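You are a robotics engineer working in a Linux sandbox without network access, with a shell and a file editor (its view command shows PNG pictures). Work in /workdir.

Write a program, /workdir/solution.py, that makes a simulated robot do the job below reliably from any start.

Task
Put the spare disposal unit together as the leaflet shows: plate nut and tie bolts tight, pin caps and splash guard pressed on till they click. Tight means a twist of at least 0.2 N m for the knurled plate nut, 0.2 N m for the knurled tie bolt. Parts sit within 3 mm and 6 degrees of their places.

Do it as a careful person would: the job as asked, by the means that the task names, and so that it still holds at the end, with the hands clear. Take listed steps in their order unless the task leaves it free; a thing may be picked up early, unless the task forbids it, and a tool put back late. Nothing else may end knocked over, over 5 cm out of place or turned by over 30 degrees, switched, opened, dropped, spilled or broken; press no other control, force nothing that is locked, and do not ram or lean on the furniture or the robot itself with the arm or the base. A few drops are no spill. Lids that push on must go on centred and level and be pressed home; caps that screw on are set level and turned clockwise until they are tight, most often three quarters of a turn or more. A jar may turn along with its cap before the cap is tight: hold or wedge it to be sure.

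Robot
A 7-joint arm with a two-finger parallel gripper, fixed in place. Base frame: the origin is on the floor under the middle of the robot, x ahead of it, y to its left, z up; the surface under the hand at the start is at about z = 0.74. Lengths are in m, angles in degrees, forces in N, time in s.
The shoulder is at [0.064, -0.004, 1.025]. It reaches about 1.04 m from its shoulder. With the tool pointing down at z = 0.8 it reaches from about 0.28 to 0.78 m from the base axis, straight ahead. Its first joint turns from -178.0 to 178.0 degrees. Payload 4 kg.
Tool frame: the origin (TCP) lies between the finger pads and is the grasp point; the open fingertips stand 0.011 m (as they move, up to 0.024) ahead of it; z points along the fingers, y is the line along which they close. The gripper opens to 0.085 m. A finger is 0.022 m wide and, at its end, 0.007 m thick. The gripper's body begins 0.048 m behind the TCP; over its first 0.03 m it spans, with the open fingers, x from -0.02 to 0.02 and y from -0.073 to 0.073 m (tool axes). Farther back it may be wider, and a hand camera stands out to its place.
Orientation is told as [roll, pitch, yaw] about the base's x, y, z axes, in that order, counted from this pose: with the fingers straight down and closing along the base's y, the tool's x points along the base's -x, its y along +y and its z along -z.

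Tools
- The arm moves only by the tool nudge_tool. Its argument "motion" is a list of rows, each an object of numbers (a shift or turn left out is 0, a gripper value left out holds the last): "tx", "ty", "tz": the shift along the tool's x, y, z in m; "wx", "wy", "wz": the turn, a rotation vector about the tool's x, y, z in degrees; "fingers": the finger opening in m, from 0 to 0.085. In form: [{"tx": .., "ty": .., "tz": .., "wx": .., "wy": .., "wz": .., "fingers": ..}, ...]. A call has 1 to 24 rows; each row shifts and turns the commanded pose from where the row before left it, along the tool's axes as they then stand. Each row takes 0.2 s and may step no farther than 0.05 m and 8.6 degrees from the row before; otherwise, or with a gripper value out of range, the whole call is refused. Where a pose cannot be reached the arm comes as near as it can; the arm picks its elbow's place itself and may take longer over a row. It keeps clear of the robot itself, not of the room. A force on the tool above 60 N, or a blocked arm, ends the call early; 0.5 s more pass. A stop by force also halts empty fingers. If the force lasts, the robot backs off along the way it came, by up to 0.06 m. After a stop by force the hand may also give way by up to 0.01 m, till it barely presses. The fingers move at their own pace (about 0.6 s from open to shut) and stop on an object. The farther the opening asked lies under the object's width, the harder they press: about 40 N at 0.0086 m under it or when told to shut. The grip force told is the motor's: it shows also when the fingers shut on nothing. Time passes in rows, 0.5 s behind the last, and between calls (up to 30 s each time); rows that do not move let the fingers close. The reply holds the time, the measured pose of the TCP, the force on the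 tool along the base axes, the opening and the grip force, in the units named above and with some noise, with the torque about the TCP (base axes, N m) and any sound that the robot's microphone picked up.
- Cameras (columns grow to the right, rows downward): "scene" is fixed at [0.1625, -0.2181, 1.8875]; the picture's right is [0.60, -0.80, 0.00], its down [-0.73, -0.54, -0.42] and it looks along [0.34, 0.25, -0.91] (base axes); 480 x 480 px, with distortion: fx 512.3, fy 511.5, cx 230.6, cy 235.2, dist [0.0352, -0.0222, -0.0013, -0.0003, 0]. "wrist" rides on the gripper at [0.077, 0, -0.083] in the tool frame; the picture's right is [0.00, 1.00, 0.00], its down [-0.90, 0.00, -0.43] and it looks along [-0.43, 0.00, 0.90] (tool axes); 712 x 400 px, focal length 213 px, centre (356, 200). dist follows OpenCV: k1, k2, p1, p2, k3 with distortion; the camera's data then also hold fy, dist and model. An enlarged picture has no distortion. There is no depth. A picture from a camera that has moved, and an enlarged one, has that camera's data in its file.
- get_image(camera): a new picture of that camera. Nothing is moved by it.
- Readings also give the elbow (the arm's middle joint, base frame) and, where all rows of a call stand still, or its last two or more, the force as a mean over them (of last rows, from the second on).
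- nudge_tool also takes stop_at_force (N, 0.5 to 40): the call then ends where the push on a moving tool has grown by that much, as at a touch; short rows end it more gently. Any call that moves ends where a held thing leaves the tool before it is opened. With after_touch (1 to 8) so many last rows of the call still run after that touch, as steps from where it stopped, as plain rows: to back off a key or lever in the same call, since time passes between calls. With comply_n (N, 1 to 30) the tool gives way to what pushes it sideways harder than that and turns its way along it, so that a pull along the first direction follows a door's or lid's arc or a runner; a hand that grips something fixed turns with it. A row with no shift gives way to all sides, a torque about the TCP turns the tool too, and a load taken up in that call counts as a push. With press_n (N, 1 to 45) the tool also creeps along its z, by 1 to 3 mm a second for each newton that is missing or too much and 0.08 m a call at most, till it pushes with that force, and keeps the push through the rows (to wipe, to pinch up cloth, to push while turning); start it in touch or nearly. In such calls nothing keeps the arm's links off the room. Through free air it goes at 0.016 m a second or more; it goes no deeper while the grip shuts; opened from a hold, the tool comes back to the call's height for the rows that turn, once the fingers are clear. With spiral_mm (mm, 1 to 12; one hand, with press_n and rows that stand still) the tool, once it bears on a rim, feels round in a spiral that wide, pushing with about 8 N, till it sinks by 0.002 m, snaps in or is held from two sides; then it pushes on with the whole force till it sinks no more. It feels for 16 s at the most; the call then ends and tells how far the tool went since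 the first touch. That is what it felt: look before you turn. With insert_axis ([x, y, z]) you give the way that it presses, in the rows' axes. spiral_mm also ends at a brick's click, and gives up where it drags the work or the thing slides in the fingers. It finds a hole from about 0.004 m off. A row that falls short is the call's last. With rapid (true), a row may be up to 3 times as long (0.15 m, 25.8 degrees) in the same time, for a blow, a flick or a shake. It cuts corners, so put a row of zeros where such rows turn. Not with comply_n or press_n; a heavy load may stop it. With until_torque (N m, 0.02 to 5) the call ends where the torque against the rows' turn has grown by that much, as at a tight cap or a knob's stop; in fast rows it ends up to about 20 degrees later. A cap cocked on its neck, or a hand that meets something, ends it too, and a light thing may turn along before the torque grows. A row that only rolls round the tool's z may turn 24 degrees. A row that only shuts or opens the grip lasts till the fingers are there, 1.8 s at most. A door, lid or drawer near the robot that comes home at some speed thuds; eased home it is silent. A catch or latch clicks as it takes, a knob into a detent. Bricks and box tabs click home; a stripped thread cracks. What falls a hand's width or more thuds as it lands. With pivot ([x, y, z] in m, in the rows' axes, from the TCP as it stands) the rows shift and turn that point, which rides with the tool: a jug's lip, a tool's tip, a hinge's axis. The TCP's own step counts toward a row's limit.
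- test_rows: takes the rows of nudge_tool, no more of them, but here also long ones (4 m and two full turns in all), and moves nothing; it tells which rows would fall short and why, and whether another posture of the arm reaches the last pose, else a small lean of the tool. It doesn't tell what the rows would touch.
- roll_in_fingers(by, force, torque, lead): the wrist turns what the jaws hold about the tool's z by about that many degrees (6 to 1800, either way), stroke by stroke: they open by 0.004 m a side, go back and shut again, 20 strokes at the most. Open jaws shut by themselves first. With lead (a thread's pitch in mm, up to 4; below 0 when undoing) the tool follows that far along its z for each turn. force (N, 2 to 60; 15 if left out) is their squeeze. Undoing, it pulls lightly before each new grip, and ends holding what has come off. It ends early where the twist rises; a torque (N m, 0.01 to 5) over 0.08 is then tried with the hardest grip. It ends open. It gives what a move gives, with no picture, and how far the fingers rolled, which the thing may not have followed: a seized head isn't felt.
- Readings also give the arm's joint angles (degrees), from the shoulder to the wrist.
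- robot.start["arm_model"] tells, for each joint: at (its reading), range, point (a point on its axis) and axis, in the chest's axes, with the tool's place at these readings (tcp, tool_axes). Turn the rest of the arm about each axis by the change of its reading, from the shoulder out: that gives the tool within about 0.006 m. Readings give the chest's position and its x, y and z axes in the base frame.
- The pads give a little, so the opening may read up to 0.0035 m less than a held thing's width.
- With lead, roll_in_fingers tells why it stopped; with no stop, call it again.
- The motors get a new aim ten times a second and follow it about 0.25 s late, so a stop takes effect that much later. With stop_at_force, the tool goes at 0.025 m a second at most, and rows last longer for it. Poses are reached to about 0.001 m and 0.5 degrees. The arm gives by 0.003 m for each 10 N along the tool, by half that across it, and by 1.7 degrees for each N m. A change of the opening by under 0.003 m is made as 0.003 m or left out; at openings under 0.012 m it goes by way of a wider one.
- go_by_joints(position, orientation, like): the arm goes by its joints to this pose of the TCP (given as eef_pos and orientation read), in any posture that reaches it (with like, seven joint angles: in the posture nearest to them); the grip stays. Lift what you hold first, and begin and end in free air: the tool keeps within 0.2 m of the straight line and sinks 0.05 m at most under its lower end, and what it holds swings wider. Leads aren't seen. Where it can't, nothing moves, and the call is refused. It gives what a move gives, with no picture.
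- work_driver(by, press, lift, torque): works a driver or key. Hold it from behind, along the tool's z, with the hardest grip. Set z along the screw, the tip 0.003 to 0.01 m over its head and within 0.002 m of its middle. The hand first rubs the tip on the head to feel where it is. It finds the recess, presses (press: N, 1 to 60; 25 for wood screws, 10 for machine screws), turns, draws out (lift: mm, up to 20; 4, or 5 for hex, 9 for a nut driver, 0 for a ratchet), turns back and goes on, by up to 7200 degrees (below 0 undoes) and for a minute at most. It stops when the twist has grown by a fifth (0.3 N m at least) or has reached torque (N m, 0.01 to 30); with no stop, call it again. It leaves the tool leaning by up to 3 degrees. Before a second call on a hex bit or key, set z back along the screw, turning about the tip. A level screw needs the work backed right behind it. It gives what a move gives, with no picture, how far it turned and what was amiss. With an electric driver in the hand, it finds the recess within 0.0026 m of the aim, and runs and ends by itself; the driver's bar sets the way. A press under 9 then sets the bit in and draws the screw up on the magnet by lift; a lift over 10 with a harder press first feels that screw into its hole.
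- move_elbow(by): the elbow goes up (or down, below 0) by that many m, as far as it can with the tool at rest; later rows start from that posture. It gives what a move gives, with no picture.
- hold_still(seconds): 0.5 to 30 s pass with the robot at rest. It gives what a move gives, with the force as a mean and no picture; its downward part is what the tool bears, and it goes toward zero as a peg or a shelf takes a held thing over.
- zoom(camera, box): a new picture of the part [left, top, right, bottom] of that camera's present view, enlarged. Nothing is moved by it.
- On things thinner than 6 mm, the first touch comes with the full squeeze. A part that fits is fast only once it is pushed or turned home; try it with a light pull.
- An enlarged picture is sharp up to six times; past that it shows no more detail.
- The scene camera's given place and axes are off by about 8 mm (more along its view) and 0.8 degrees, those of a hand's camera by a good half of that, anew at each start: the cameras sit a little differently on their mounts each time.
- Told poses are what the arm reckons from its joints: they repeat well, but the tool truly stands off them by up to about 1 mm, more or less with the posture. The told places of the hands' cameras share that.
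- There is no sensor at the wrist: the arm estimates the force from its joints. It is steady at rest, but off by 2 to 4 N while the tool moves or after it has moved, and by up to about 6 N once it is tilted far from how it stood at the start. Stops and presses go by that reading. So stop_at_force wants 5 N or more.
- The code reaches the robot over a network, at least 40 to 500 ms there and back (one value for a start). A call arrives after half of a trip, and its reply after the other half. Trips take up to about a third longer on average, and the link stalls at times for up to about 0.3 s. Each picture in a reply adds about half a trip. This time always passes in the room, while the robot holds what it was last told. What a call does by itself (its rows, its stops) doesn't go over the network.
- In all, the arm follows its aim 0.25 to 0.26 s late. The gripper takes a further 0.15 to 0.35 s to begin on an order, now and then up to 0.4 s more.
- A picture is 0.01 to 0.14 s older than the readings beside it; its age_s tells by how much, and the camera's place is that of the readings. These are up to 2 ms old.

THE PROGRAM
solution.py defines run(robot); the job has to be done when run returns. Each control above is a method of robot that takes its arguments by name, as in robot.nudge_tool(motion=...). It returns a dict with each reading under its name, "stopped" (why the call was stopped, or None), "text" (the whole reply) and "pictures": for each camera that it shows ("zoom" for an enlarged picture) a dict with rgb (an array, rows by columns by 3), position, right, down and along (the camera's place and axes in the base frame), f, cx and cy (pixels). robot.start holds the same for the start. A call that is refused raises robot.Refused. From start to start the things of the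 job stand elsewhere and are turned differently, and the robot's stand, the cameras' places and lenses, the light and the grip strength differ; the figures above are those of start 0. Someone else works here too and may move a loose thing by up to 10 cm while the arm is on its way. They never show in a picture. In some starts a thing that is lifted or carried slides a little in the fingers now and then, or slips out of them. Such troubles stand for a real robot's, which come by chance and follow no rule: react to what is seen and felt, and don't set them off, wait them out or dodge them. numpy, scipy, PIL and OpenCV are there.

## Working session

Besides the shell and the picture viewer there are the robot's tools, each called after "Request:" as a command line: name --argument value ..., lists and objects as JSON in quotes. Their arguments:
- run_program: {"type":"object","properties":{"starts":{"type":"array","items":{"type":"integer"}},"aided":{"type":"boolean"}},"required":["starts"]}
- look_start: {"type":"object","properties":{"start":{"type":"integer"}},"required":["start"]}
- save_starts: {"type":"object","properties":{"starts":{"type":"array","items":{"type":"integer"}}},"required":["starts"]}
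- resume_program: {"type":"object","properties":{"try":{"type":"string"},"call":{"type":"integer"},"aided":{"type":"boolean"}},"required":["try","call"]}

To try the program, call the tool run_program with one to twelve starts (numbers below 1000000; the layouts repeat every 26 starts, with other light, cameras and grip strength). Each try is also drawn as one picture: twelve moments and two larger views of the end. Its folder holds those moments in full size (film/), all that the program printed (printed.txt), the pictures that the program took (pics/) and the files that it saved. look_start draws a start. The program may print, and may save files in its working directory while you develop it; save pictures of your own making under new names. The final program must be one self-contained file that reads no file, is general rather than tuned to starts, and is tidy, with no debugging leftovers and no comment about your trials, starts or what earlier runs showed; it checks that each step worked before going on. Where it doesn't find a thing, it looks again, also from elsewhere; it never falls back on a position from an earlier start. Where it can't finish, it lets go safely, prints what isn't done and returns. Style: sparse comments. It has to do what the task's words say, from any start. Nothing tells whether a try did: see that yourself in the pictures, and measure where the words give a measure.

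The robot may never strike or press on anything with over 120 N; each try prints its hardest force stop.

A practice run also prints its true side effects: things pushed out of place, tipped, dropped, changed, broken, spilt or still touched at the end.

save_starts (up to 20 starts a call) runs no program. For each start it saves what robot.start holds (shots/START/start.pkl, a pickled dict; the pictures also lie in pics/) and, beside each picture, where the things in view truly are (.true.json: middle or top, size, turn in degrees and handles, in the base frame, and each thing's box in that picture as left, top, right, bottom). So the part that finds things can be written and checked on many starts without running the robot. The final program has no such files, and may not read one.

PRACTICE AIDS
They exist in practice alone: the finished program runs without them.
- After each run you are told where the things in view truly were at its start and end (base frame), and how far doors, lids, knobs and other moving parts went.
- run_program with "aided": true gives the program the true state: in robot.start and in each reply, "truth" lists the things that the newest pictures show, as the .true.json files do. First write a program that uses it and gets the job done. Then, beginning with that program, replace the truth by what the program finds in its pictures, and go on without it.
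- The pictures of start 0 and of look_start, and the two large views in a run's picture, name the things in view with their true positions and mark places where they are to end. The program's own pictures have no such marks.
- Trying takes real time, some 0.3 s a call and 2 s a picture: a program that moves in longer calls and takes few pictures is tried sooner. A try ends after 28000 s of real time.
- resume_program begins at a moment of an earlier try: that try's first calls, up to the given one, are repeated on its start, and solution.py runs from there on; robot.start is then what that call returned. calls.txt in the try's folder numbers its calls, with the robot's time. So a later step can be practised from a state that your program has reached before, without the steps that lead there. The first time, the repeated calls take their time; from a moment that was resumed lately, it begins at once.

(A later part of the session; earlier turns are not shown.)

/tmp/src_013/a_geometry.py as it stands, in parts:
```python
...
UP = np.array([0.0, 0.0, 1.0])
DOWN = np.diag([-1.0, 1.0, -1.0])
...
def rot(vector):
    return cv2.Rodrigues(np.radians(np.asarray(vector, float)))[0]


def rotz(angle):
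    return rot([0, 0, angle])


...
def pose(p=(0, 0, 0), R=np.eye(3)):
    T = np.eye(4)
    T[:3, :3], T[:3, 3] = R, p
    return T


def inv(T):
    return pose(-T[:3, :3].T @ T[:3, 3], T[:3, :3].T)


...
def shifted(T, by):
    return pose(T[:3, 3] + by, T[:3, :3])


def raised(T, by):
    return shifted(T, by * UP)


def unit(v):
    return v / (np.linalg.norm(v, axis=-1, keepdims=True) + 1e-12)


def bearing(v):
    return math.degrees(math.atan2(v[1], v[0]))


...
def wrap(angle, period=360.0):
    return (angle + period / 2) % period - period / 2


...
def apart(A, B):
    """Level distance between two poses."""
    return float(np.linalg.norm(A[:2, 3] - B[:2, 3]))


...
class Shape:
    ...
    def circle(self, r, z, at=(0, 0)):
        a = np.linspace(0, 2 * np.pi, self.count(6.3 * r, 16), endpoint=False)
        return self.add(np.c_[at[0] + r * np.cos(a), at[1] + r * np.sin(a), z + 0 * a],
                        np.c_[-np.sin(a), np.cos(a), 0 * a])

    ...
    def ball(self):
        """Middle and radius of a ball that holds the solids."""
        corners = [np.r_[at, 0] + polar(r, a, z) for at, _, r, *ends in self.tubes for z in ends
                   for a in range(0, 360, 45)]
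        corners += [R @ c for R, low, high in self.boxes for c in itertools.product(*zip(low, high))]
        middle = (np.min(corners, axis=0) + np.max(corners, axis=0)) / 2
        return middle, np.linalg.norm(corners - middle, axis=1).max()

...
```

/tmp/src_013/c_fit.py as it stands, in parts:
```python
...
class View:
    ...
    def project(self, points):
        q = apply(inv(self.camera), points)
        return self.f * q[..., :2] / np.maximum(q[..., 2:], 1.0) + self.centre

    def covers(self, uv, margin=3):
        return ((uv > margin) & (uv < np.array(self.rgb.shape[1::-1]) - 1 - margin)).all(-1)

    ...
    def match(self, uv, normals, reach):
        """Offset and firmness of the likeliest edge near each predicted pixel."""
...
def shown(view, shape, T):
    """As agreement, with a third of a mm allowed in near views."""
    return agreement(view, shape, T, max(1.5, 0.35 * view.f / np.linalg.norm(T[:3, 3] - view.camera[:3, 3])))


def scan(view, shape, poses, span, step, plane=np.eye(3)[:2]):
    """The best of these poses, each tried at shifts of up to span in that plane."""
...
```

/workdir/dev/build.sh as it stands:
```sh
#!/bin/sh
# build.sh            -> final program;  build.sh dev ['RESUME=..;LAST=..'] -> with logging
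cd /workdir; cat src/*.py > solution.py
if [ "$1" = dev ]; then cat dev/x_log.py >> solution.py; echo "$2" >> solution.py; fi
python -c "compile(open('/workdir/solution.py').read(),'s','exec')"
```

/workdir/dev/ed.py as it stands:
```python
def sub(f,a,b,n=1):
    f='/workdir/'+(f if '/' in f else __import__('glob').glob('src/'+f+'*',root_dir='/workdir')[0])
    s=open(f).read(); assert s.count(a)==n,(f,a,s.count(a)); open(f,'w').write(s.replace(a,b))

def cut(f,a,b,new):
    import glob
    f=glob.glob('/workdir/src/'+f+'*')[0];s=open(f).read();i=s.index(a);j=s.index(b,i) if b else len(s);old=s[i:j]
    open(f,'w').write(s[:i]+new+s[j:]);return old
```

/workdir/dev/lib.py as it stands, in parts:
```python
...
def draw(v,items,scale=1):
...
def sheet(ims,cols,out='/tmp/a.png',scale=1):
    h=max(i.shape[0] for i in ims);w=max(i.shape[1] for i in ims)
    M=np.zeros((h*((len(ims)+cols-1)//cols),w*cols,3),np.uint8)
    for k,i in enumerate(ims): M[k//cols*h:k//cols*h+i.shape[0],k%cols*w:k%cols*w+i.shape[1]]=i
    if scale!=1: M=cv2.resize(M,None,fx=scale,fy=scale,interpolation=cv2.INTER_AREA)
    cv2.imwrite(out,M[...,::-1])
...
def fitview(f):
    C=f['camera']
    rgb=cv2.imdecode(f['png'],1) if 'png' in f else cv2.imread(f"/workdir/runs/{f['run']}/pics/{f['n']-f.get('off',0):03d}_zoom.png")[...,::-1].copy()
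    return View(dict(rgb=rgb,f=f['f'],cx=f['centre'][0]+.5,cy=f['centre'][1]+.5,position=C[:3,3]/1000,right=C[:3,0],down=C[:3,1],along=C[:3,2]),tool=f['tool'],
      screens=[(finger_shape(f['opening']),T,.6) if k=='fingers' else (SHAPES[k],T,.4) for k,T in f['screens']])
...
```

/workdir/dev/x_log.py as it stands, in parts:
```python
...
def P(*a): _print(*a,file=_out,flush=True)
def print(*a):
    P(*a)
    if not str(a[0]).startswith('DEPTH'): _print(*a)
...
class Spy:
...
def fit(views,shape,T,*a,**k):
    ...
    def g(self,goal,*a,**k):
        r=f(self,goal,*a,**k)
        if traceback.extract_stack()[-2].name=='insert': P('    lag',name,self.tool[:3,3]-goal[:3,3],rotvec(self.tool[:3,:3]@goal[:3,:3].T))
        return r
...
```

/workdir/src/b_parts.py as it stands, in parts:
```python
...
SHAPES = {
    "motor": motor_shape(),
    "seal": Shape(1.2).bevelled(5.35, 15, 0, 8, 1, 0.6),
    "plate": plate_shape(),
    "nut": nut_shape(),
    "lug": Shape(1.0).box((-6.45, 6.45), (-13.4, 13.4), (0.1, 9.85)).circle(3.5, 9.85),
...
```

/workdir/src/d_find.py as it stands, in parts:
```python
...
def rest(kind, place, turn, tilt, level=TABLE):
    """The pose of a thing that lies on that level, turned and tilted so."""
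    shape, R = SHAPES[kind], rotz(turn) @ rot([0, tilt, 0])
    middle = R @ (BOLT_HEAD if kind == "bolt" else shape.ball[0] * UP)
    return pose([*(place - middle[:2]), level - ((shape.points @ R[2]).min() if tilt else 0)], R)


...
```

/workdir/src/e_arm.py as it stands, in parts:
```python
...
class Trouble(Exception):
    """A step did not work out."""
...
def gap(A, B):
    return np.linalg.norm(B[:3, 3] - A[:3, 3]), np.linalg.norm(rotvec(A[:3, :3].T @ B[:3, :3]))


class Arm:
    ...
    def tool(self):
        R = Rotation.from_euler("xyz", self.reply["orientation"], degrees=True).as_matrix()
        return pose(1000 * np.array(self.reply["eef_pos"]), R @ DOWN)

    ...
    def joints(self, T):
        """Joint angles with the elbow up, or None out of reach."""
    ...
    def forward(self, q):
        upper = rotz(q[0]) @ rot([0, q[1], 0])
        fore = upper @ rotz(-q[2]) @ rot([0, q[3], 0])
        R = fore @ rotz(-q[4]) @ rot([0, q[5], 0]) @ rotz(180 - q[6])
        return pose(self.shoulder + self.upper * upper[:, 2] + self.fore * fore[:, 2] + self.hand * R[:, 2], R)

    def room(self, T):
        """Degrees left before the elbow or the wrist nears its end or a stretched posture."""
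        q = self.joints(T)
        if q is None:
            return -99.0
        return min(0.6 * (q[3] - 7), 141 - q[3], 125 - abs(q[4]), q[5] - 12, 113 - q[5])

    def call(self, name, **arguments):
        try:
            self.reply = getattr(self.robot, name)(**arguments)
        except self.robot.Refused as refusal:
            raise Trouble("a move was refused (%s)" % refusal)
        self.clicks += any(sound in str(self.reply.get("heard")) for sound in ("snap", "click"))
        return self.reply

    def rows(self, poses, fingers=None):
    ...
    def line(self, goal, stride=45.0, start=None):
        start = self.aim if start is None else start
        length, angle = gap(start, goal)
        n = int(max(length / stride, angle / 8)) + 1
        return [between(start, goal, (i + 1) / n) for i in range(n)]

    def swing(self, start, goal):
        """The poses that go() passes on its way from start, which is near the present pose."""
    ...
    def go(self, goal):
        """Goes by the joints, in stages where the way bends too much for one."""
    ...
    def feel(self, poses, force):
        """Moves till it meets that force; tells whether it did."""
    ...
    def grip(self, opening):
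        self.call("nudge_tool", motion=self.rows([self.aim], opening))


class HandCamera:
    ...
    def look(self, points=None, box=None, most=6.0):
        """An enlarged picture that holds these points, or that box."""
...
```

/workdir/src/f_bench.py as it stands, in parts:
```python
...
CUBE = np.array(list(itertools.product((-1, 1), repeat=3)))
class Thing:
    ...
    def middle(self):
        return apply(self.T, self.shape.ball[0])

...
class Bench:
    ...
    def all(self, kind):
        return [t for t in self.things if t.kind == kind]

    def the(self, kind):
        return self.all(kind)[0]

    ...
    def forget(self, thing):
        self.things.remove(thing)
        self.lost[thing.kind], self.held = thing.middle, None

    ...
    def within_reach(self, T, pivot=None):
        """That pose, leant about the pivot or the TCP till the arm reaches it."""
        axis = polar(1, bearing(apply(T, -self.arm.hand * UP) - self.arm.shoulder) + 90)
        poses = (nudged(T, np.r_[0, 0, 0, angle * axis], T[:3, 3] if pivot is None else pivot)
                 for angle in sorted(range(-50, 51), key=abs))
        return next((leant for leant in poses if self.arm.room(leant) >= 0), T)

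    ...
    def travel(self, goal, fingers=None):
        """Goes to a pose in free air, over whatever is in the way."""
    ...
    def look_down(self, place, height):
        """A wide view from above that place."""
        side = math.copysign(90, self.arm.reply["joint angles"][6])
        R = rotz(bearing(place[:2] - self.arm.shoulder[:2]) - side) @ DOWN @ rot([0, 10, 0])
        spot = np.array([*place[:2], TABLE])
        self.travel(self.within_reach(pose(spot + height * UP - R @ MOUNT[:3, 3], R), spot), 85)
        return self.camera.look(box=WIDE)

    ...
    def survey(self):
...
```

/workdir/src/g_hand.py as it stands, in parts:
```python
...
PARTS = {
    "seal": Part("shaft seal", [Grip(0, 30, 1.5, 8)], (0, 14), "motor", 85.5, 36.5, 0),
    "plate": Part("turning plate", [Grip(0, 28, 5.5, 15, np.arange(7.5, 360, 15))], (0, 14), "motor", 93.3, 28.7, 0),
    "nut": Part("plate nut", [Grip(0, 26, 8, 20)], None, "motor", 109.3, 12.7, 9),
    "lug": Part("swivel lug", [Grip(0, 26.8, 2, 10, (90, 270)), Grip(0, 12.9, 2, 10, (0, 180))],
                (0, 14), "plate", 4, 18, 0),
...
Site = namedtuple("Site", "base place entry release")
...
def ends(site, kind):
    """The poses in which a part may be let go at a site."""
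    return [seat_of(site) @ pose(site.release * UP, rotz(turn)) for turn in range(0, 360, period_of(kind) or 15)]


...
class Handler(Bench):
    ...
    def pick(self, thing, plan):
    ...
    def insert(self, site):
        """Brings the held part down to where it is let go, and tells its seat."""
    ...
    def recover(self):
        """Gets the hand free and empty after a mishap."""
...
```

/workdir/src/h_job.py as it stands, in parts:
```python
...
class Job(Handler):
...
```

```bash
cd /workdir/dev && cat > /tmp/e5.py <<'EOF'
import sys; sys.path.insert(0,'/workdir/dev')
from ed import sub,cut
cut('e_','    def go(self, goal):','    def feel(self','''    def go(self, goal):
        """Goes by the joints, in stages where the way bends too much for one, and by rows where that is refused."""
        if self.joints(goal) is None:
            return self.move(goal)
        way = self.swing(self.aim, goal)
        sag = min(way[0][2, 3], goal[2, 3]) - min(T[2, 3] for T in way)
        if (len(way) >= 70 or sag >= 35) and np.dot(gap(self.aim, goal), [1, 3]) > 150:
            self.go(way[len(way) // 2])
            return self.go(goal)
        angles = Rotation.from_matrix(goal[:3, :3] @ DOWN).as_euler("xyz", degrees=True)
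        try:
            self.call("go_by_joints", position=(goal[:3, 3] / 1000).tolist(), orientation=angles.tolist(),
                      like=self.joints(goal).tolist())
        except Trouble:
            return self.follow([T for a, b in itertools.pairwise(way[:-1:3] + [goal]) for T in self.line(b, 45, a)])
        self.arrive(goal)

    def arrive(self, goal):
        length, angle = gap(goal, self.tool)
        self.aim = self.tool if length > 1.6 or angle > 0.8 else goal
        stopped, force = self.reply["stopped"], np.array(self.reply["force"])
        if stopped and np.linalg.norm(force) > 15:
            self.call("nudge_tool", motion=self.rows(self.line(shifted(self.aim, 20 * unit(force)), 10)))
            self.aim = self.tool
        if stopped or length > 20 or angle > 6:
            raise Trouble("a move fell short (%s)" % (stopped or "out of reach"))

    def follow(self, poses, fingers=None):
        for batch in itertools.batched(poses + poses[-1:], 24):
            self.call("nudge_tool", motion=self.rows(batch, fingers))
            self.arrive(batch[-1])

    def move(self, goal, stride=30.0, fingers=None):
        """Moves straight through free air."""
        self.follow(self.line(goal, stride), fingers)

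''')
sub('f_','self.misses.append(thing)','self.misses.append((thing.kind, thing.T))')
sub('g_','self.misses.append(thing)','self.misses.append((thing.kind, thing.T))')
sub('f_','sum(t.kind == kind and apart(t.T, T) < 8 for t in self.misses)','sum(missed == kind and apart(there, T) < 8 for missed, there in self.misses)')
sub('f_','''        """A wide view from above that place."""
''','''        """A wide view from above that place, or from as near as the room is known to be free."""
        while self.table is not None and cv2.pointPolygonTest(self.table, place[:2].tolist(), True) < 0:
            place = place + 10 * unit(self.the("motor").middle - place)
''')
EOF
python /tmp/e5.py; cat > x_drop.py <<'EOF'

import random
def _collect(robot):
    job=Job(robot);job.survey();arm=job.arm;D=[];rng=np.random.default_rng(int(abs(job.the('motor').T[0,3])*1000))
    def truth(kind,avoid):
        L=[t for t in _truth[0] if PARTS[kind].name in t['name'] and all(np.linalg.norm(1000*np.array(t['centre'])-a)>(20 if kind=='bolt' else 5) for a in avoid)]
        return L[0] if L else None
    def pack(v): return dict(png=cv2.imencode('.png',v.rgb)[1],camera=v.camera,tool=v.tool,f=v.f,centre=v.centre,opening=arm.opening,screens=[(t.kind,t.T) for t in job.things])
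    for thing in [t for k in PARTS for t in job.all(k)]:
      try:
        kind=thing.kind;site=Site(job.the('motor'),(0,0,{'mount':165,'guard':186,'bolt':150}.get(kind,110)),30,0)
        plan=job.plan(thing,ends(site,kind)) or job.plan(thing,[raised(thing.T,100)])
        if not plan: continue
        job.pick(thing,plan)
        goal=raised(plan.seat,42)@inv(job.grasp);a=job.within_reach(raised(arm.aim,max(0,goal[2,3]+18-arm.aim[2,3])));b=job.within_reach(raised(goal,18))
        way=arm.line(a,30)+[T for p,q in itertools.pairwise(arm.swing(a,b)[:-1:3]+[b]) for T in arm.line(q,45,p)]
        k=int(rng.uniform(1,0.75*len(way)))
        if kind in('nut','cap','lug') and rng.random()<.7:
            arm.move(a);way=arm.line(a@pose(R=rot([0,rng.choice([-55,55]) if arm.room(a@pose(R=rot([0,55,0])))>0 else -55,0])));k=len(way)-1;way+=way[-1:]*2
        way=way[:min(24,k+3)];rows=arm.rows(way)
        for r in rows[min(k,len(rows)-2):]: r['fingers']=(job.width+4)/1000
        arm.call('nudge_tool',motion=rows);arm.aim=arm.tool;thing.T=arm.tool@job.grasp;job.forget(thing);arm.grip(job.width+20);arm.call('hold_still',seconds=2)
        others=[t.middle for t in job.all(kind)]
        wide=job.look_down(thing.middle,330);robot.get_image(camera='wrist');t=truth(kind,others)
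        P('DROP',kind,'from',thing.middle.round(),t and (t['centre'],t['tilt']))
        if not t: continue
        c=1000*np.array(t['centre']);r=thing.shape.ball[1]+10
        if not wide.covers(wide.project(c),30): wide=job.look_down(c,330)
        zoom=job.camera.look(c+CUBE*[r,r,10])
        e=dict(kind=kind,truth=t,start=thing.middle,wide=pack(wide),zoom=pack(zoom));D.append(e)
        T=rest(kind,c[:2],t['yaw'],t['tilt'] if t['tilt']>45 else 0);x=Thing(kind,T);x.T=shifted(T,c-x.middle)
        job.things.append(x)
        R=rotz(bearing(c)+rng.uniform(-90,90))@DOWN;g=PARTS[kind].grips[0]
        job.travel(job.within_reach(pose(c+R[:,1]*g.radius+(g.top/2+58)*UP,R)),g.width+10)
        job.things.remove(x);e['close']=pack(job.camera.look(c+CUBE*[r,r,15],most=2.8 if kind=='nut' else 6));e['truth2']=truth(kind,others);job.things.append(x)
      except Trouble as err:
        P('TROUBLE',err)
        with contextlib.suppress(Trouble): job.recover()
      pickle.dump(D,open('drops.pkl','wb'))
_run=_collect
EOF
./build.sh dev "$(cat x_drop.py)"
```

```text
(no output)
```

Request:
run_program --starts '[1,4,8,18,19,38]' --aided true

```text
start 1: the program ran to its end; ended at 669 s after 379 calls; force stops 0; side effects: wd keeper1 on the floor; wd bolt1 on the floor; wd bolt2 on the floor; wd guard was dropped, not set down; wd ring was dropped, not set down; wd bolt2 was dropped, not set down; picture: runs/017_start1/film.png
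truly, at the start (base frame, m): shaft seal middle [0.449, 0.476, 0.744], turned -37.0 degrees; turning plate middle [0.394, 0.194, 0.751], turned -95.0 degrees; swivel lug middle [0.542, 0.46, 0.745], turned 152.0 degrees; swivel lug middle [0.649, -0.037, 0.745], turned 61.0 degrees; slotted ring middle [0.446, 0.32, 0.757], turned -84.0 degrees; green gasket middle [0.596, 0.312, 0.755], turned -93.0 degrees; black hopper middle [0.726, -0.176, 0.783], turned 87.0 degrees; mounting ring middle [0.4, -0.436, 0.744], turned 5.0 degrees; knurled plate nut middle [0.46, 0.415, 0.75], turned 53.0 degrees; splash guard middle [0.624, -0.433, 0.748], turned -151.0 degrees; red pin cap middle [0.519, 0.416, 0.745], turned -114.0 degrees; red pin cap middle [0.339, 0.273, 0.745], turned -29.0 degrees; knurled tie bolt middle [0.453, -0.298, 0.748], turned -79.0 degrees; knurled tie bolt middle [0.309, -0.278, 0.748], turned 2.0 degrees; knurled tie bolt middle [0.424, -0.489, 0.752], turned 13.0 degrees; bolt block middle [0.38, -0.2, 0.76], turned -90.0 degrees
truly, at the end (base frame, m): shaft seal middle [0.491, 0.413, 0.744], turned -49.0 degrees; turning plate middle [0.392, 0.194, 0.751], turned -90.0 degrees; swivel lug middle [0.542, 0.46, 0.745], turned 152.0 degrees; swivel lug middle [0.563, -0.158, 0.745], turned 179.0 degrees; slotted ring middle [0.503, 0.234, 0.757], turned -58.0 degrees; green gasket middle [0.559, 0.052, 0.802], turned -145.0 degrees; black hopper middle [0.718, -0.033, 0.783], turned 80.0 degrees; mounting ring middle [0.496, -0.212, 0.744], turned 21.0 degrees; knurled plate nut middle [0.403, 0.408, 0.75], turned 62.0 degrees; splash guard middle [0.603, -0.118, 0.774], turned -157.0 degrees; red pin cap middle [0.503, 0.255, 0.745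], turned 136.0 degrees; knurled tie bolt middle [0.417, -0.287, 0.748], turned 20.0 degrees; disposal unit motor middle [0.511, -0.006, 0.802], turned -89.0 degrees; bolt block middle [0.379, -0.2, 0.76], turned -91.0 degrees; ring rest middle [0.599, 0.313, 0.746], turned -92.0 degrees; leaflet middle [0.797, 0.304, 0.873], turned -89.0 degrees

start 4: the program ran to its end; ended at 665 s after 347 calls; force stops 0; side effects: wd hopper was dropped, not set down; wd plate was dropped, not set down; wd guard was dropped, not set down; wd ring was dropped, not set down; wd collar was dropped, not set down; wd bolt2 was dropped, not set down; picture: runs/017_start4/film.png
truly, at the start (base frame, m): shaft seal middle [0.525, 0.582, 0.744], turned -114.0 degrees; turning plate middle [0.607, 0.311, 0.751], turned -95.0 degrees; swivel lug middle [0.453, 0.326, 0.745], turned -45.0 degrees; swivel lug middle [0.465, 0.105, 0.745], turned 85.0 degrees; slotted ring middle [0.558, 0.468, 0.757], turned -84.0 degrees; green gasket middle [0.708, 0.456, 0.755], turned -83.0 degrees; black hopper middle [0.701, -0.042, 0.783], turned -5.0 degrees; mounting ring middle [0.481, -0.317, 0.744], turned -45.0 degrees; knurled plate nut middle [0.743, 0.194, 0.75], turned 61.0 degrees; splash guard middle [0.679, -0.251, 0.748], turned -120.0 degrees; red pin cap middle [0.622, 0.566, 0.745], turned 154.0 degrees; red pin cap middle [0.428, 0.411, 0.745], turned 42.0 degrees; knurled tie bolt middle [0.426, -0.114, 0.748], turned 162.0 degrees; knurled tie bolt middle [0.565, -0.166, 0.748], turned -28.0 degrees; knurled tie bolt middle [0.569, -0.041, 0.748], turned 11.0 degrees; bolt block middle [0.48, -0.05, 0.76], turned -90.0 degrees
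truly, at the end (base frame, m): shaft seal middle [0.638, 0.381, 0.744], turned 135.0 degrees; turning plate middle [0.616, 0.271, 0.751], turned -96.0 degrees; swivel lug middle [0.421, 0.175, 0.745], turned -66.0 degrees; swivel lug middle [0.46, 0.233, 0.745], turned 163.0 degrees; slotted ring middle [0.59, 0.373, 0.762], turned -65.0 degrees; green gasket middle [0.71, 0.449, 0.755], turned -85.0 degrees; black hopper middle [0.665, 0.024, 0.792], turned 40.0 degrees; mounting ring middle [0.559, -0.062, 0.751], turned -61.0 degrees; knurled plate nut middle [0.747, 0.195, 0.75], turned 58.0 degrees; splash guard middle [0.578, -0.15, 0.763], turned -31.0 degrees; red pin cap middle [0.631, 0.577, 0.747], turned 146.0 degrees; red pin cap middle [0.404, 0.435, 0.747], turned 35.0 degrees; knurled tie bolt middle [0.175, 0.041, 0.054], turned 48.0 degrees; knurled tie bolt middle [0.572, -0.146, 0.748], turned 114.0 degrees; knurled tie bolt middle [0.545, -0.017, 0.748], turned 15.0 degrees; bolt block middle [0.477, -0.05, 0.76], turned -91.0 degrees

start 8: the program ran to its end; ended at 693 s after 343 calls; force stops 1, the hardest at 70 N; side effects: wd hopper was dropped, not set down; wd collar was dropped, not set down; wd guard was dropped, not set down; wd ring was dropped, not set down; wd bolt1 was dropped, not set down; wd plate was dropped, not set down; picture: runs/017_start8/film.png
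truly, at the start (base frame, m): shaft seal middle [0.43, 0.168, 0.744], turned 108.0 degrees; turning plate middle [0.503, 0.264, 0.751], turned -111.0 degrees; swivel lug middle [0.431, 0.014, 0.745], turned 97.0 degrees; swivel lug middle [0.561, 0.568, 0.745], turned -136.0 degrees; slotted ring middle [0.471, 0.417, 0.757], turned -139.0 degrees; green gasket middle [0.647, 0.355, 0.755], turned -97.0 degrees; black hopper middle [0.768, -0.009, 0.783], turned 96.0 degrees; mounting ring middle [0.52, -0.363, 0.744], turned -53.0 degrees; knurled plate nut middle [0.655, 0.231, 0.75], turned 34.0 degrees; splash guard middle [0.777, -0.229, 0.748], turned -175.0 degrees; red pin cap middle [0.403, 0.295, 0.745], turned 70.0 degrees; red pin cap middle [0.421, 0.067, 0.745], turned 10.0 degrees; knurled tie bolt middle [0.598, -0.065, 0.748], turned -107.0 degrees; knurled tie bolt middle [0.642, -0.197, 0.748], turned -54.0 degrees; knurled tie bolt middle [0.476, -0.159, 0.748], turned 164.0 degrees; disposal unit motor middle [0.561, 0.095, 0.802], turned -90.0 degrees
truly, at the end (base frame, m): shaft seal middle [0.481, 0.154, 0.744], turned 106.0 degrees; turning plate middle [0.503, 0.264, 0.751], turned -117.0 degrees; swivel lug middle [0.438, 0.024, 0.745], turned -109.0 degrees; swivel lug middle [0.562, 0.569, 0.745], turned -140.0 degrees; slotted ring middle [0.546, 0.321, 0.76], turned -158.0 degrees; green gasket middle [0.661, 0.362, 0.755], turned -103.0 degrees; black hopper middle [0.828, -0.055, 0.783], turned -65.0 degrees; mounting ring middle [0.547, -0.305, 0.744], turned -45.0 degrees; splash guard middle [0.788, -0.23, 0.748], turned -23.0 degrees; red pin cap middle [0.477, 0.119, 0.747], turned -40.0 degrees; knurled tie bolt middle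 [0.598, -0.065, 0.748], turned -107.0 degrees; knurled tie bolt middle [0.628, -0.171, 0.748], turned -63.0 degrees; knurled tie bolt middle [0.497, 0.089, 0.748], turned 173.0 degrees; bolt block middle [0.43, -0.1, 0.76], turned -90.0 degrees; disposal unit motor middle [0.561, 0.095, 0.802], turned -90.0 degrees

start 18: the program ran to its end; ended at 691 s after 338 calls; force stops 1, the hardest at 60 N; side effects: wd plate on the floor; wd plate was dropped, not set down; wd bolt0 was dropped, not set down; wd ring was dropped, not set down; wd hopper was dropped, not set down; wd nut was dropped, not set down; picture: runs/017_start18/film.png
truly, at the start (base frame, m): shaft seal middle [0.023, 0.618, 0.744], turned 44.0 degrees; turning plate middle [0.21, 0.427, 0.751], turned 82.0 degrees; swivel lug middle [0.404, 0.621, 0.745], turned 50.0 degrees; swivel lug middle [0.144, 0.577, 0.745], turned 96.0 degrees; slotted ring middle [0.001, 0.753, 0.757], turned -151.0 degrees; green gasket middle [0.178, 0.807, 0.755], turned -36.0 degrees; black hopper middle [0.494, 0.398, 0.783], turned 139.0 degrees; mounting ring middle [0.597, 0.187, 0.744], turned -78.0 degrees; knurled plate nut middle [0.251, 0.62, 0.75], turned 136.0 degrees; splash guard middle [0.751, 0.327, 0.748], turned 177.0 degrees; red pin cap middle [0.191, 0.603, 0.745], turned 148.0 degrees; red pin cap middle [0.072, 0.61, 0.745], turned -143.0 degrees; knurled tie bolt middle [0.474, 0.147, 0.748], turned -127.0 degrees; knurled tie bolt middle [0.535, 0.197, 0.752], turned -101.0 degrees; knurled tie bolt middle [0.314, 0.314, 0.748], turned -152.0 degrees
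truly, at the end (base frame, m): shaft seal middle [0.132, 0.59, 0.75], turned -10.0 degrees; turning plate middle [0.008, 0.298, 0.011], turned 79.0 degrees; swivel lug middle [0.38, 0.612, 0.745], turned 87.0 degrees; swivel lug middle [0.144, 0.577, 0.745], turned 96.0 degrees; slotted ring middle [0.217, 0.623, 0.757], turned 147.0 degrees; green gasket middle [0.18, 0.805, 0.755], turned -37.0 degrees; black hopper middle [0.526, 0.457, 0.783], turned 152.0 degrees; mounting ring middle [0.582, 0.368, 0.774], turned -121.0 degrees; knurled plate nut middle [0.065, 0.751, 0.75], turned -170.0 degrees; splash guard middle [0.723, 0.359, 0.748], turned 180.0 degrees; red pin cap middle [0.206, 0.733, 0.745], turned -176.0 degrees; red pin cap middle [0.297, 0.603, 0.745], turned -78.0 degrees; knurled tie bolt middle [0.487, 0.18, 0.748], turned -128.0 degrees; knurled tie bolt middle [0.699, 0.257, 0.748], turned 3.0 degrees; knurled tie bolt middle [0.314, 0.314, 0.748], turned -152.0 degrees; bolt block middle [0.389, 0.317, 0.76], turned -42.0 degrees

start 19: the program ran to its end; ended at 669 s after 373 calls; force stops 0; side effects: wd guard was dropped, not set down; wd nut was dropped, not set down; wd ring was dropped, not set down; wd bolt1 was dropped, not set down; wd bolt0 was dropped, not set down; wd hopper was dropped, not set down; picture: runs/017_start19/film.png
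truly, at the start (base frame, m): shaft seal middle [0.273, 0.402, 0.744], turned -50.0 degrees; turning plate middle [0.316, 0.494, 0.751], turned -88.0 degrees; swivel lug middle [0.301, 0.661, 0.745], turned 86.0 degrees; swivel lug middle [0.518, 0.418, 0.745], turned 1.0 degrees; slotted ring middle [0.333, 0.796, 0.757], turned 113.0 degrees; green gasket middle [0.503, 0.63, 0.755], turned -93.0 degrees; black hopper middle [0.588, 0.115, 0.783], turned -9.0 degrees; mounting ring middle [0.346, -0.056, 0.744], turned 111.0 degrees; knurled plate nut middle [0.575, 0.283, 0.75], turned -109.0 degrees; splash guard middle [0.517, -0.07, 0.748], turned 170.0 degrees; red pin cap middle [0.234, 0.691, 0.745], turned -36.0 degrees; red pin cap middle [0.366, 0.643, 0.745], turned -102.0 degrees; knurled tie bolt middle [0.353, 0.144, 0.748], turned 150.0 degrees; knurled tie bolt middle [0.421, 0.464, 0.748], turned -100.0 degrees; knurled tie bolt middle [0.236, -0.019, 0.748], turned -17.0 degrees; disposal unit motor middle [0.411, 0.345, 0.802], turned -90.0 degrees
truly, at the end (base frame, m): shaft seal middle [0.336, 0.387, 0.744], turned 136.0 degrees; turning plate middle [0.34, 0.58, 0.751], turned -88.0 degrees; swivel lug middle [0.38, 0.581, 0.749], turned 88.0 degrees; swivel lug middle [0.518, 0.418, 0.745], turned 1.0 degrees; slotted ring middle [0.387, 0.733, 0.757], turned 110.0 degrees; green gasket middle [0.504, 0.555, 0.755], turned -88.0 degrees; black hopper middle [0.55, 0.151, 0.783], turned -11.0 degrees; mounting ring middle [0.41, 0.001, 0.744], turned 121.0 degrees; knurled plate nut middle [0.555, 0.371, 0.753], turned 177.0 degrees; splash guard middle [0.474, -0.1, 0.748], turned 164.0 degrees; red pin cap middle [0.233, 0.691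, 0.745], turned -51.0 degrees; red pin cap middle [0.5, 0.488, 0.745], turned -96.0 degrees; knurled tie bolt middle [0.292, 0.49, 0.748], turned 71.0 degrees; knurled tie bolt middle [0.405, 0.431, 0.748], turned -56.0 degrees; knurled tie bolt middle [0.22, -0.189, 0.784], turned -150.0 degrees; bolt block middle [0.28, 0.15, 0.76], turned -90.0 degrees

start 38: the program ran to its end; ended at 278 s after 143 calls; force stops 0; side effects: none; picture: runs/017_start38/film.png
truly, at the start (base frame, m): shaft seal middle [0.371, -0.054, 0.744], turned -93.0 degrees; turning plate middle [0.403, 0.069, 0.751], turned 177.0 degrees; swivel lug middle [0.441, 0.212, 0.745], turned -55.0 degrees; swivel lug middle [0.382, 0.328, 0.745], turned -110.0 degrees; slotted ring middle [0.465, 0.453, 0.757], turned -79.0 degrees; green gasket middle [0.62, 0.342, 0.755], turned -82.0 degrees; black hopper middle [0.576, -0.092, 0.783], turned -179.0 degrees; mounting ring middle [0.434, -0.292, 0.744], turned -98.0 degrees; knurled plate nut middle [0.498, 0.339, 0.75], turned 117.0 degrees; splash guard middle [0.781, -0.249, 0.748], turned 2.0 degrees; red pin cap middle [0.682, 0.181, 0.745], turned -76.0 degrees; red pin cap middle [0.597, 0.516, 0.745], turned 64.0 degrees; knurled tie bolt middle [0.553, -0.251, 0.748], turned -8.0 degrees; knurled tie bolt middle [0.428, -0.307, 0.752], turned 135.0 degrees; knurled tie bolt middle [0.749, -0.042, 0.748], turned 177.0 degrees; bolt block middle [0.43, -0.1, 0.76], turned -90.0 degrees
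truly, at the end (base frame, m): turning plate middle [0.404, 0.069, 0.751], turned 174.0 degrees; swivel lug middle [0.449, 0.282, 0.745], turned -143.0 degrees; swivel lug middle [0.358, 0.253, 0.745], turned -109.0 degrees; slotted ring middle [0.465, 0.453, 0.757], turned -79.0 degrees; green gasket middle [0.62, 0.342, 0.755], turned -82.0 degrees; black hopper middle [0.576, -0.092, 0.783], turned -179.0 degrees; mounting ring middle [0.434, -0.292, 0.744], turned -98.0 degrees; knurled plate nut middle [0.416, 0.408, 0.75], turned -82.0 degrees; splash guard middle [0.781, -0.249, 0.748], turned 2.0 degrees; red pin cap middle [0.682, 0.181, 0.745], turned -76.0 degrees; red pin cap middle [0.597, 0.516, 0.745], turned 64.0 degrees; knurled tie bolt middle [0.428, -0.307, 0.752], turned 135.0 degrees; knurled tie bolt middle [0.749, -0.042, 0.748], turned 177.0 degrees; ring rest middle [0.62, 0.342, 0.746], turned -82.0 degrees; disposal unit motor middle [0.561, 0.095, 0.802], turned -90.0 degrees
e 57, in _wrapfunc
    return bound(*args, **kwds)
RecursionError: maximum recursion depth exceeded
```

```bash
cd /workdir/dev && cat > /tmp/e6.py <<'EOF'
import sys; sys.path.insert(0,'/workdir/dev')
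from ed import sub,cut
cut('e_','    def swing(self, start, goal):','    def arrive(self','''    def course(self, start, goal):
        """The joint angles that go() passes on its way from start, which is near the present pose."""
        a, b = np.array(self.reply["joint angles"]), self.joints(goal)
        if self.joints(self.aim) is not None:
            a += wrap(self.joints(start) - self.joints(self.aim))
        return np.linspace(a, b, int(np.abs(b - a) @ [0.8, 0.8, 0.5, 0.6, 0.3, 0.4, 0.1]) + 2)

    def swing(self, start, goal):
        poses = [self.forward(q) for q in self.course(start, goal)[:-1]]
        error = start[:3, 3] - poses[0][:3, 3]
        return [shifted(T, (1 - i / len(poses)) * error) for i, T in enumerate(poses)] + [goal]

    def go(self, goal):
        """Goes by the joints, in stages where the way bends too much for one, and by rows where that is refused."""
        course, way = self.course(self.aim, goal), self.swing(self.aim, goal)
        sag = min(way[0][2, 3], goal[2, 3]) - min(T[2, 3] for T in way)
        stages = np.linspace(0, len(way) - 1, max(len(way) // 70, int(sag / 35)) + 2).astype(int)
        for first, last in itertools.pairwise(stages):
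            angles = Rotation.from_matrix(way[last][:3, :3] @ DOWN).as_euler("xyz", degrees=True)
            try:
                self.call("go_by_joints", position=(way[last][:3, 3] / 1000).tolist(), orientation=angles.tolist(),
                          like=course[last].tolist())
            except Trouble:
                marks = [self.aim, *way[first + 3:last:3], way[last]]
                self.follow([T for a, b in itertools.pairwise(marks) for T in self.line(b, 45, a)])
            else:
                self.arrive(way[last])

''')
EOF
python /tmp/e6.py; cd ..; for r in 1 4 8 18 19 38; do echo -n "$r: "; grep -h '^DROP' runs/017_start$r/out.txt | python -c "
import sys,re,numpy as np
for l in sys.stdin:
    m=re.match(r'DROP (\w+) from \[(.*?)\] (.*)',l);a=np.array(m[2].split(),float);t=eval(m[3])
    print(m[1],int(a[2]-740),'->',(f'{np.linalg.norm(1000*np.array(t[0][:2])-a[:2]):.0f}mm z{1000*t[0][2]-740:.0f} t{t[1]}' if t else None),end=' | ')
print()"; done
```

```text
1: seal 176 -> 17mm z4 t0 | plate 181 -> 2mm z11 t0 | lug 182 -> 493mm z5 t0 | cap 185 -> 165mm z5 t180 | cap 184 -> 515mm z-733 t87 | ring 188 -> 16mm z17 t0 | gasket 175 -> 2mm z62 t85 | hopper 224 -> 81mm z43 t0 | bolt 199 -> 260mm z-732 t82 | bolt 237 -> 68mm z8 t82 | bolt 238 -> 187mm z-732 t82 | mount 232 -> 29mm z4 t0 | guard 273 -> 127mm z34 t145 | 
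4: seal 183 -> 60mm z4 t180 | plate 181 -> 23mm z11 t0 | nut 180 -> 3mm z10 t0 | lug 184 -> 146mm z5 t0 | lug 183 -> 145mm z5 t0 | cap 151 -> 33mm z7 t90 | cap 174 -> 15mm z7 t90 | ring 190 -> 69mm z22 t5 | gasket 181 -> 16mm z15 t0 | hopper 215 -> 69mm z54 t94 | bolt 195 -> 27mm z8 t82 | bolt 246 -> 14mm z8 t82 | mount 230 -> 90mm z11 t174 | guard 255 -> 127mm z23 t161 | 
8: seal 177 -> 18mm z4 t0 | plate 180 -> 45mm z11 t0 | nut 189 -> 132mm z10 t180 | lug 184 -> 27mm z5 t180 | lug 175 -> 1mm z5 t0 | cap 185 -> 157mm z7 t90 | cap 185 -> 83mm z7 t90 | ring 189 -> 42mm z20 t3 | hopper 220 -> 203mm z43 t180 | bolt 261 -> 7mm z8 t82 | bolt 210 -> 165mm z8 t82 | mount 230 -> 11mm z4 t0 | guard 261 -> 8mm z8 t180 | 
18: seal 173 -> 36mm z10 t152 | plate 184 -> 357mm z-729 t0 | nut 188 -> 212mm z10 t0 | lug 178 -> 8mm z5 t0 | cap 175 -> 162mm z5 t0 | cap 185 -> 217mm z5 t180 | ring 195 -> 45mm z17 t0 | gasket 175 -> 4mm z15 t0 | hopper 213 -> 74mm z43 t0 | bolt 221 -> 234mm z8 t82 | bolt 240 -> 63mm z8 t82 | mount 230 -> 81mm z34 t33 | guard 199 -> 43mm z8 t0 | 
19: seal 174 -> 31mm z4 t180 | nut 189 -> 74mm z13 t88 | lug 185 -> 15mm z9 t0 | cap 176 -> 0mm z5 t0 | cap 186 -> 64mm z5 t180 | ring 207 -> 25mm z17 t0 | gasket 190 -> 10mm z15 t1 | hopper 213 -> 63mm z43 t0 | bolt 195 -> 102mm z53 t82 | bolt 238 -> 221mm z8 t82 | bolt 256 -> 490mm z8 t82 | mount 238 -> 13mm z4 t0 | guard 226 -> 52mm z8 t0 | 
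38: seal 182 -> 23mm z4 t0 | plate 156 -> 1mm z11 t0 | nut 190 -> 123mm z10 t180 | lug 184 -> 83mm z5 t180 | 
```

```bash
cd /workdir/dev && cat >> lib.py <<'EOF'
def loaddrops(pat='017*'):
    out=[]
    for f in sorted(glob.glob(f'/workdir/runs/{pat}/drops.pkl')):
        for e in pickle.load(open(f,'rb')): e['run']=f.split('/')[-2][9:];e['c']=1000*np.array(e['truth']['centre']);out.append(e)
    return out
def dropview(p):
    v=fitview(dict(p,screens=[('fingers',p['tool'])]+p['screens']));return v
EOF
cat > /tmp/t.py <<'EOF'
import sys; sys.path.insert(0,'/workdir/dev')
from lib import *
ims=[]
for i,e in enumerate(loaddrops()):
    t=e['truth']['tilt']
    if e['kind'] in('nut','cap','guard','hopper') and t>10 or e['kind'] in('seal','mount','gasket') and 3<t<177:
        v=dropview(e['close' if 'close' in e else 'zoom']);c=v.project(e['c']);im=np.pad(v.rgb,((0,0),(200,200),(0,0)))[:,int(np.clip(c[0],0,712)):][:,:400].copy()
        cv2.putText(im,f"{i} {e['kind']} {t}",(5,30),0,1,(255,255,0),2);ims.append(im)
print(len(ims));sheet(ims,7,scale=.52)
EOF
python /tmp/t.py
```

```text
20
```

View /tmp/a.png

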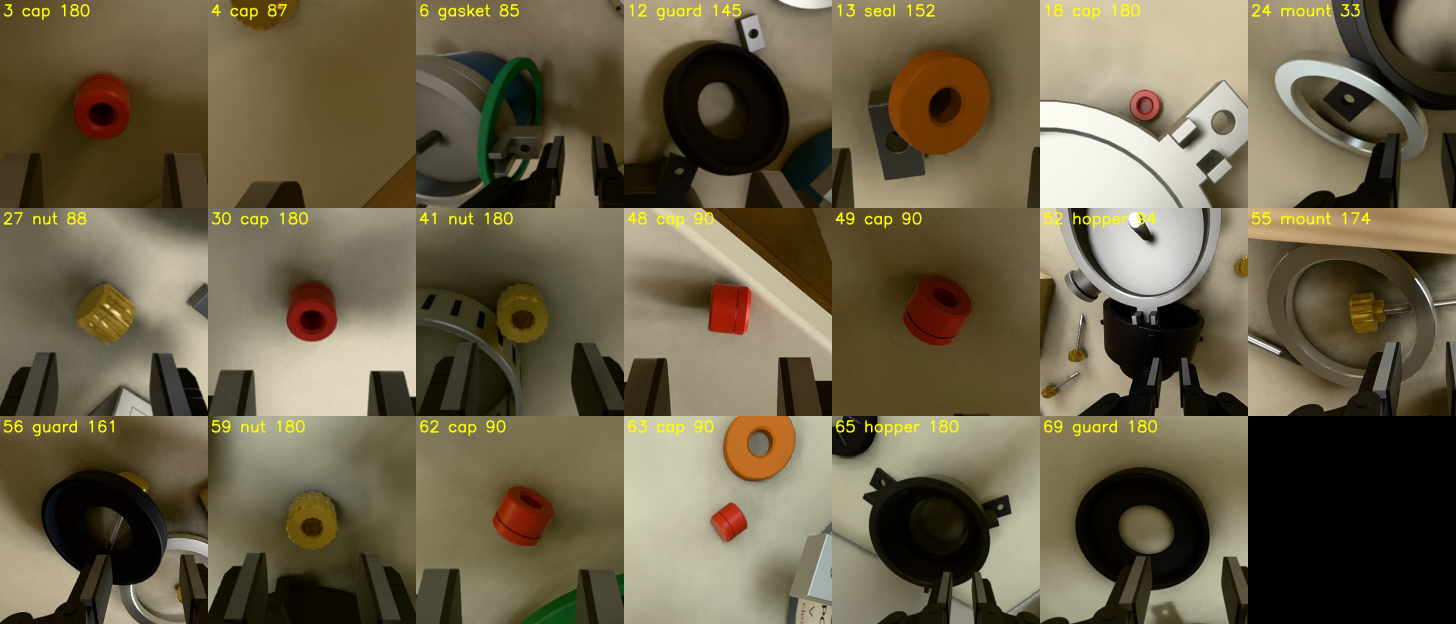

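```bash
cd /workdir/dev && cat > /tmp/t.py <<'EOF'
import sys; sys.path.insert(0,'/workdir/dev')
from lib import *
ims=[];D=loaddrops()
SHAPES['cap'].circle(3.8,0).circle(7,8.2).circle(6.1,0)
SHAPES['nut'].circle(5.3,0)
SHAPES['guard'].circle(43.3,.3)
for i in (3,30,48,49,62,63,27,41,59,69):
    e=D[i];k=e['kind'];sh=SHAPES[k];v=dropview(e['close']);tilt=90*round(e['truth']['tilt']/90)
    T=scan(v,sh,[rest(k,e['c'][:2],a,tilt) for a in range(0,360,5)],2,.4);T=fit([v],sh,T,[2,2,.3,0,0,5])
    c=v.project(e['c']);s=2 if k!='guard' else 1;r=200;x,y=(c*s).astype(int)
    im=np.pad(draw(v,[(sh,T)],s),((r,r),(r,r),(0,0)))[y:y+2*r,x:x+2*r].copy()
    im=(255*(im/255.)**(.45 if k=='guard' else .8)).astype(np.uint8)
    cv2.putText(im,f"{i} {shown(v,sh,T):.2f}",(5,30),0,1,(255,255,0),2);ims.append(im)
sheet(ims,4,scale=.95)
EOF
python /tmp/t.py
```

```text
Traceback (most recent call last):
  File "/tmp/t.py", line 8, in <module>
    e=D[i];k=e['kind'];sh=SHAPES[k];v=dropview(e['close']);tilt=90*round(e['truth']['tilt']/90)
                                               ~^^^^^^^^^
KeyError: 'close'
```

View /tmp/a.png

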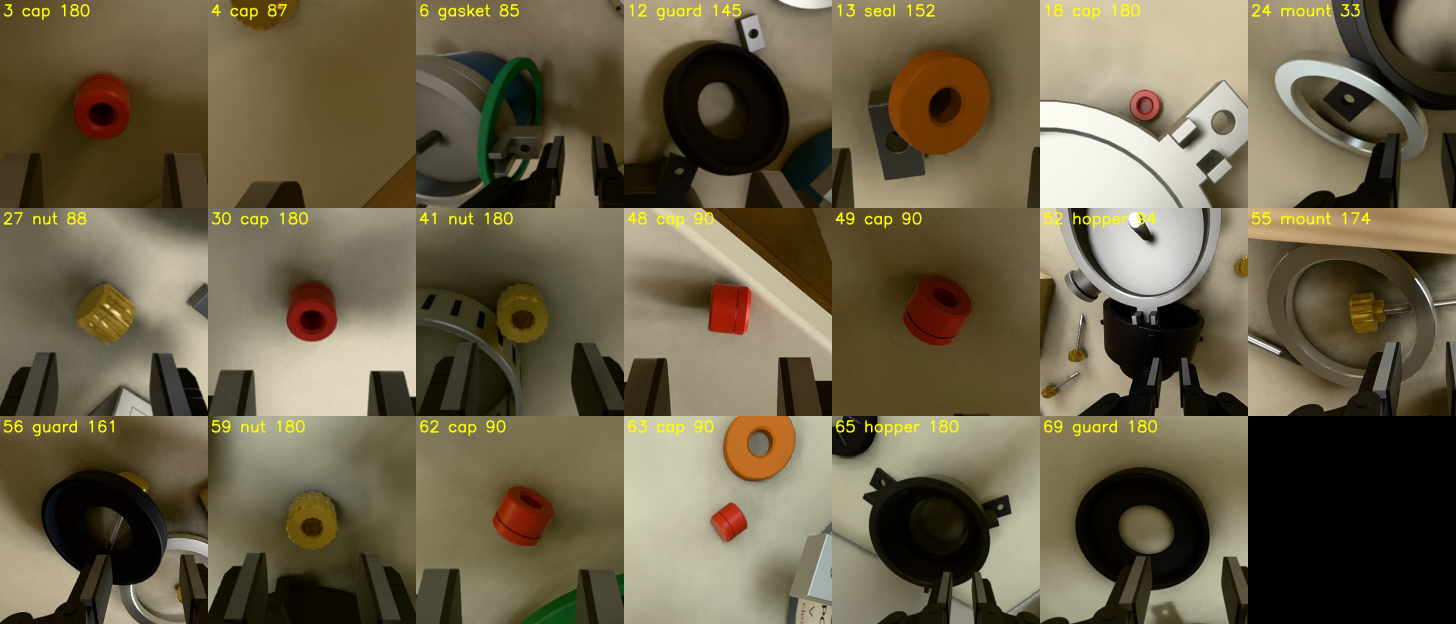

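```bash
cd /workdir/dev && sed -i "s/dropview(e\['close'\])/dropview(e.get('close',e['zoom']))/" /tmp/t.py && python /tmp/t.py && echo ok
```

```text
ok
```

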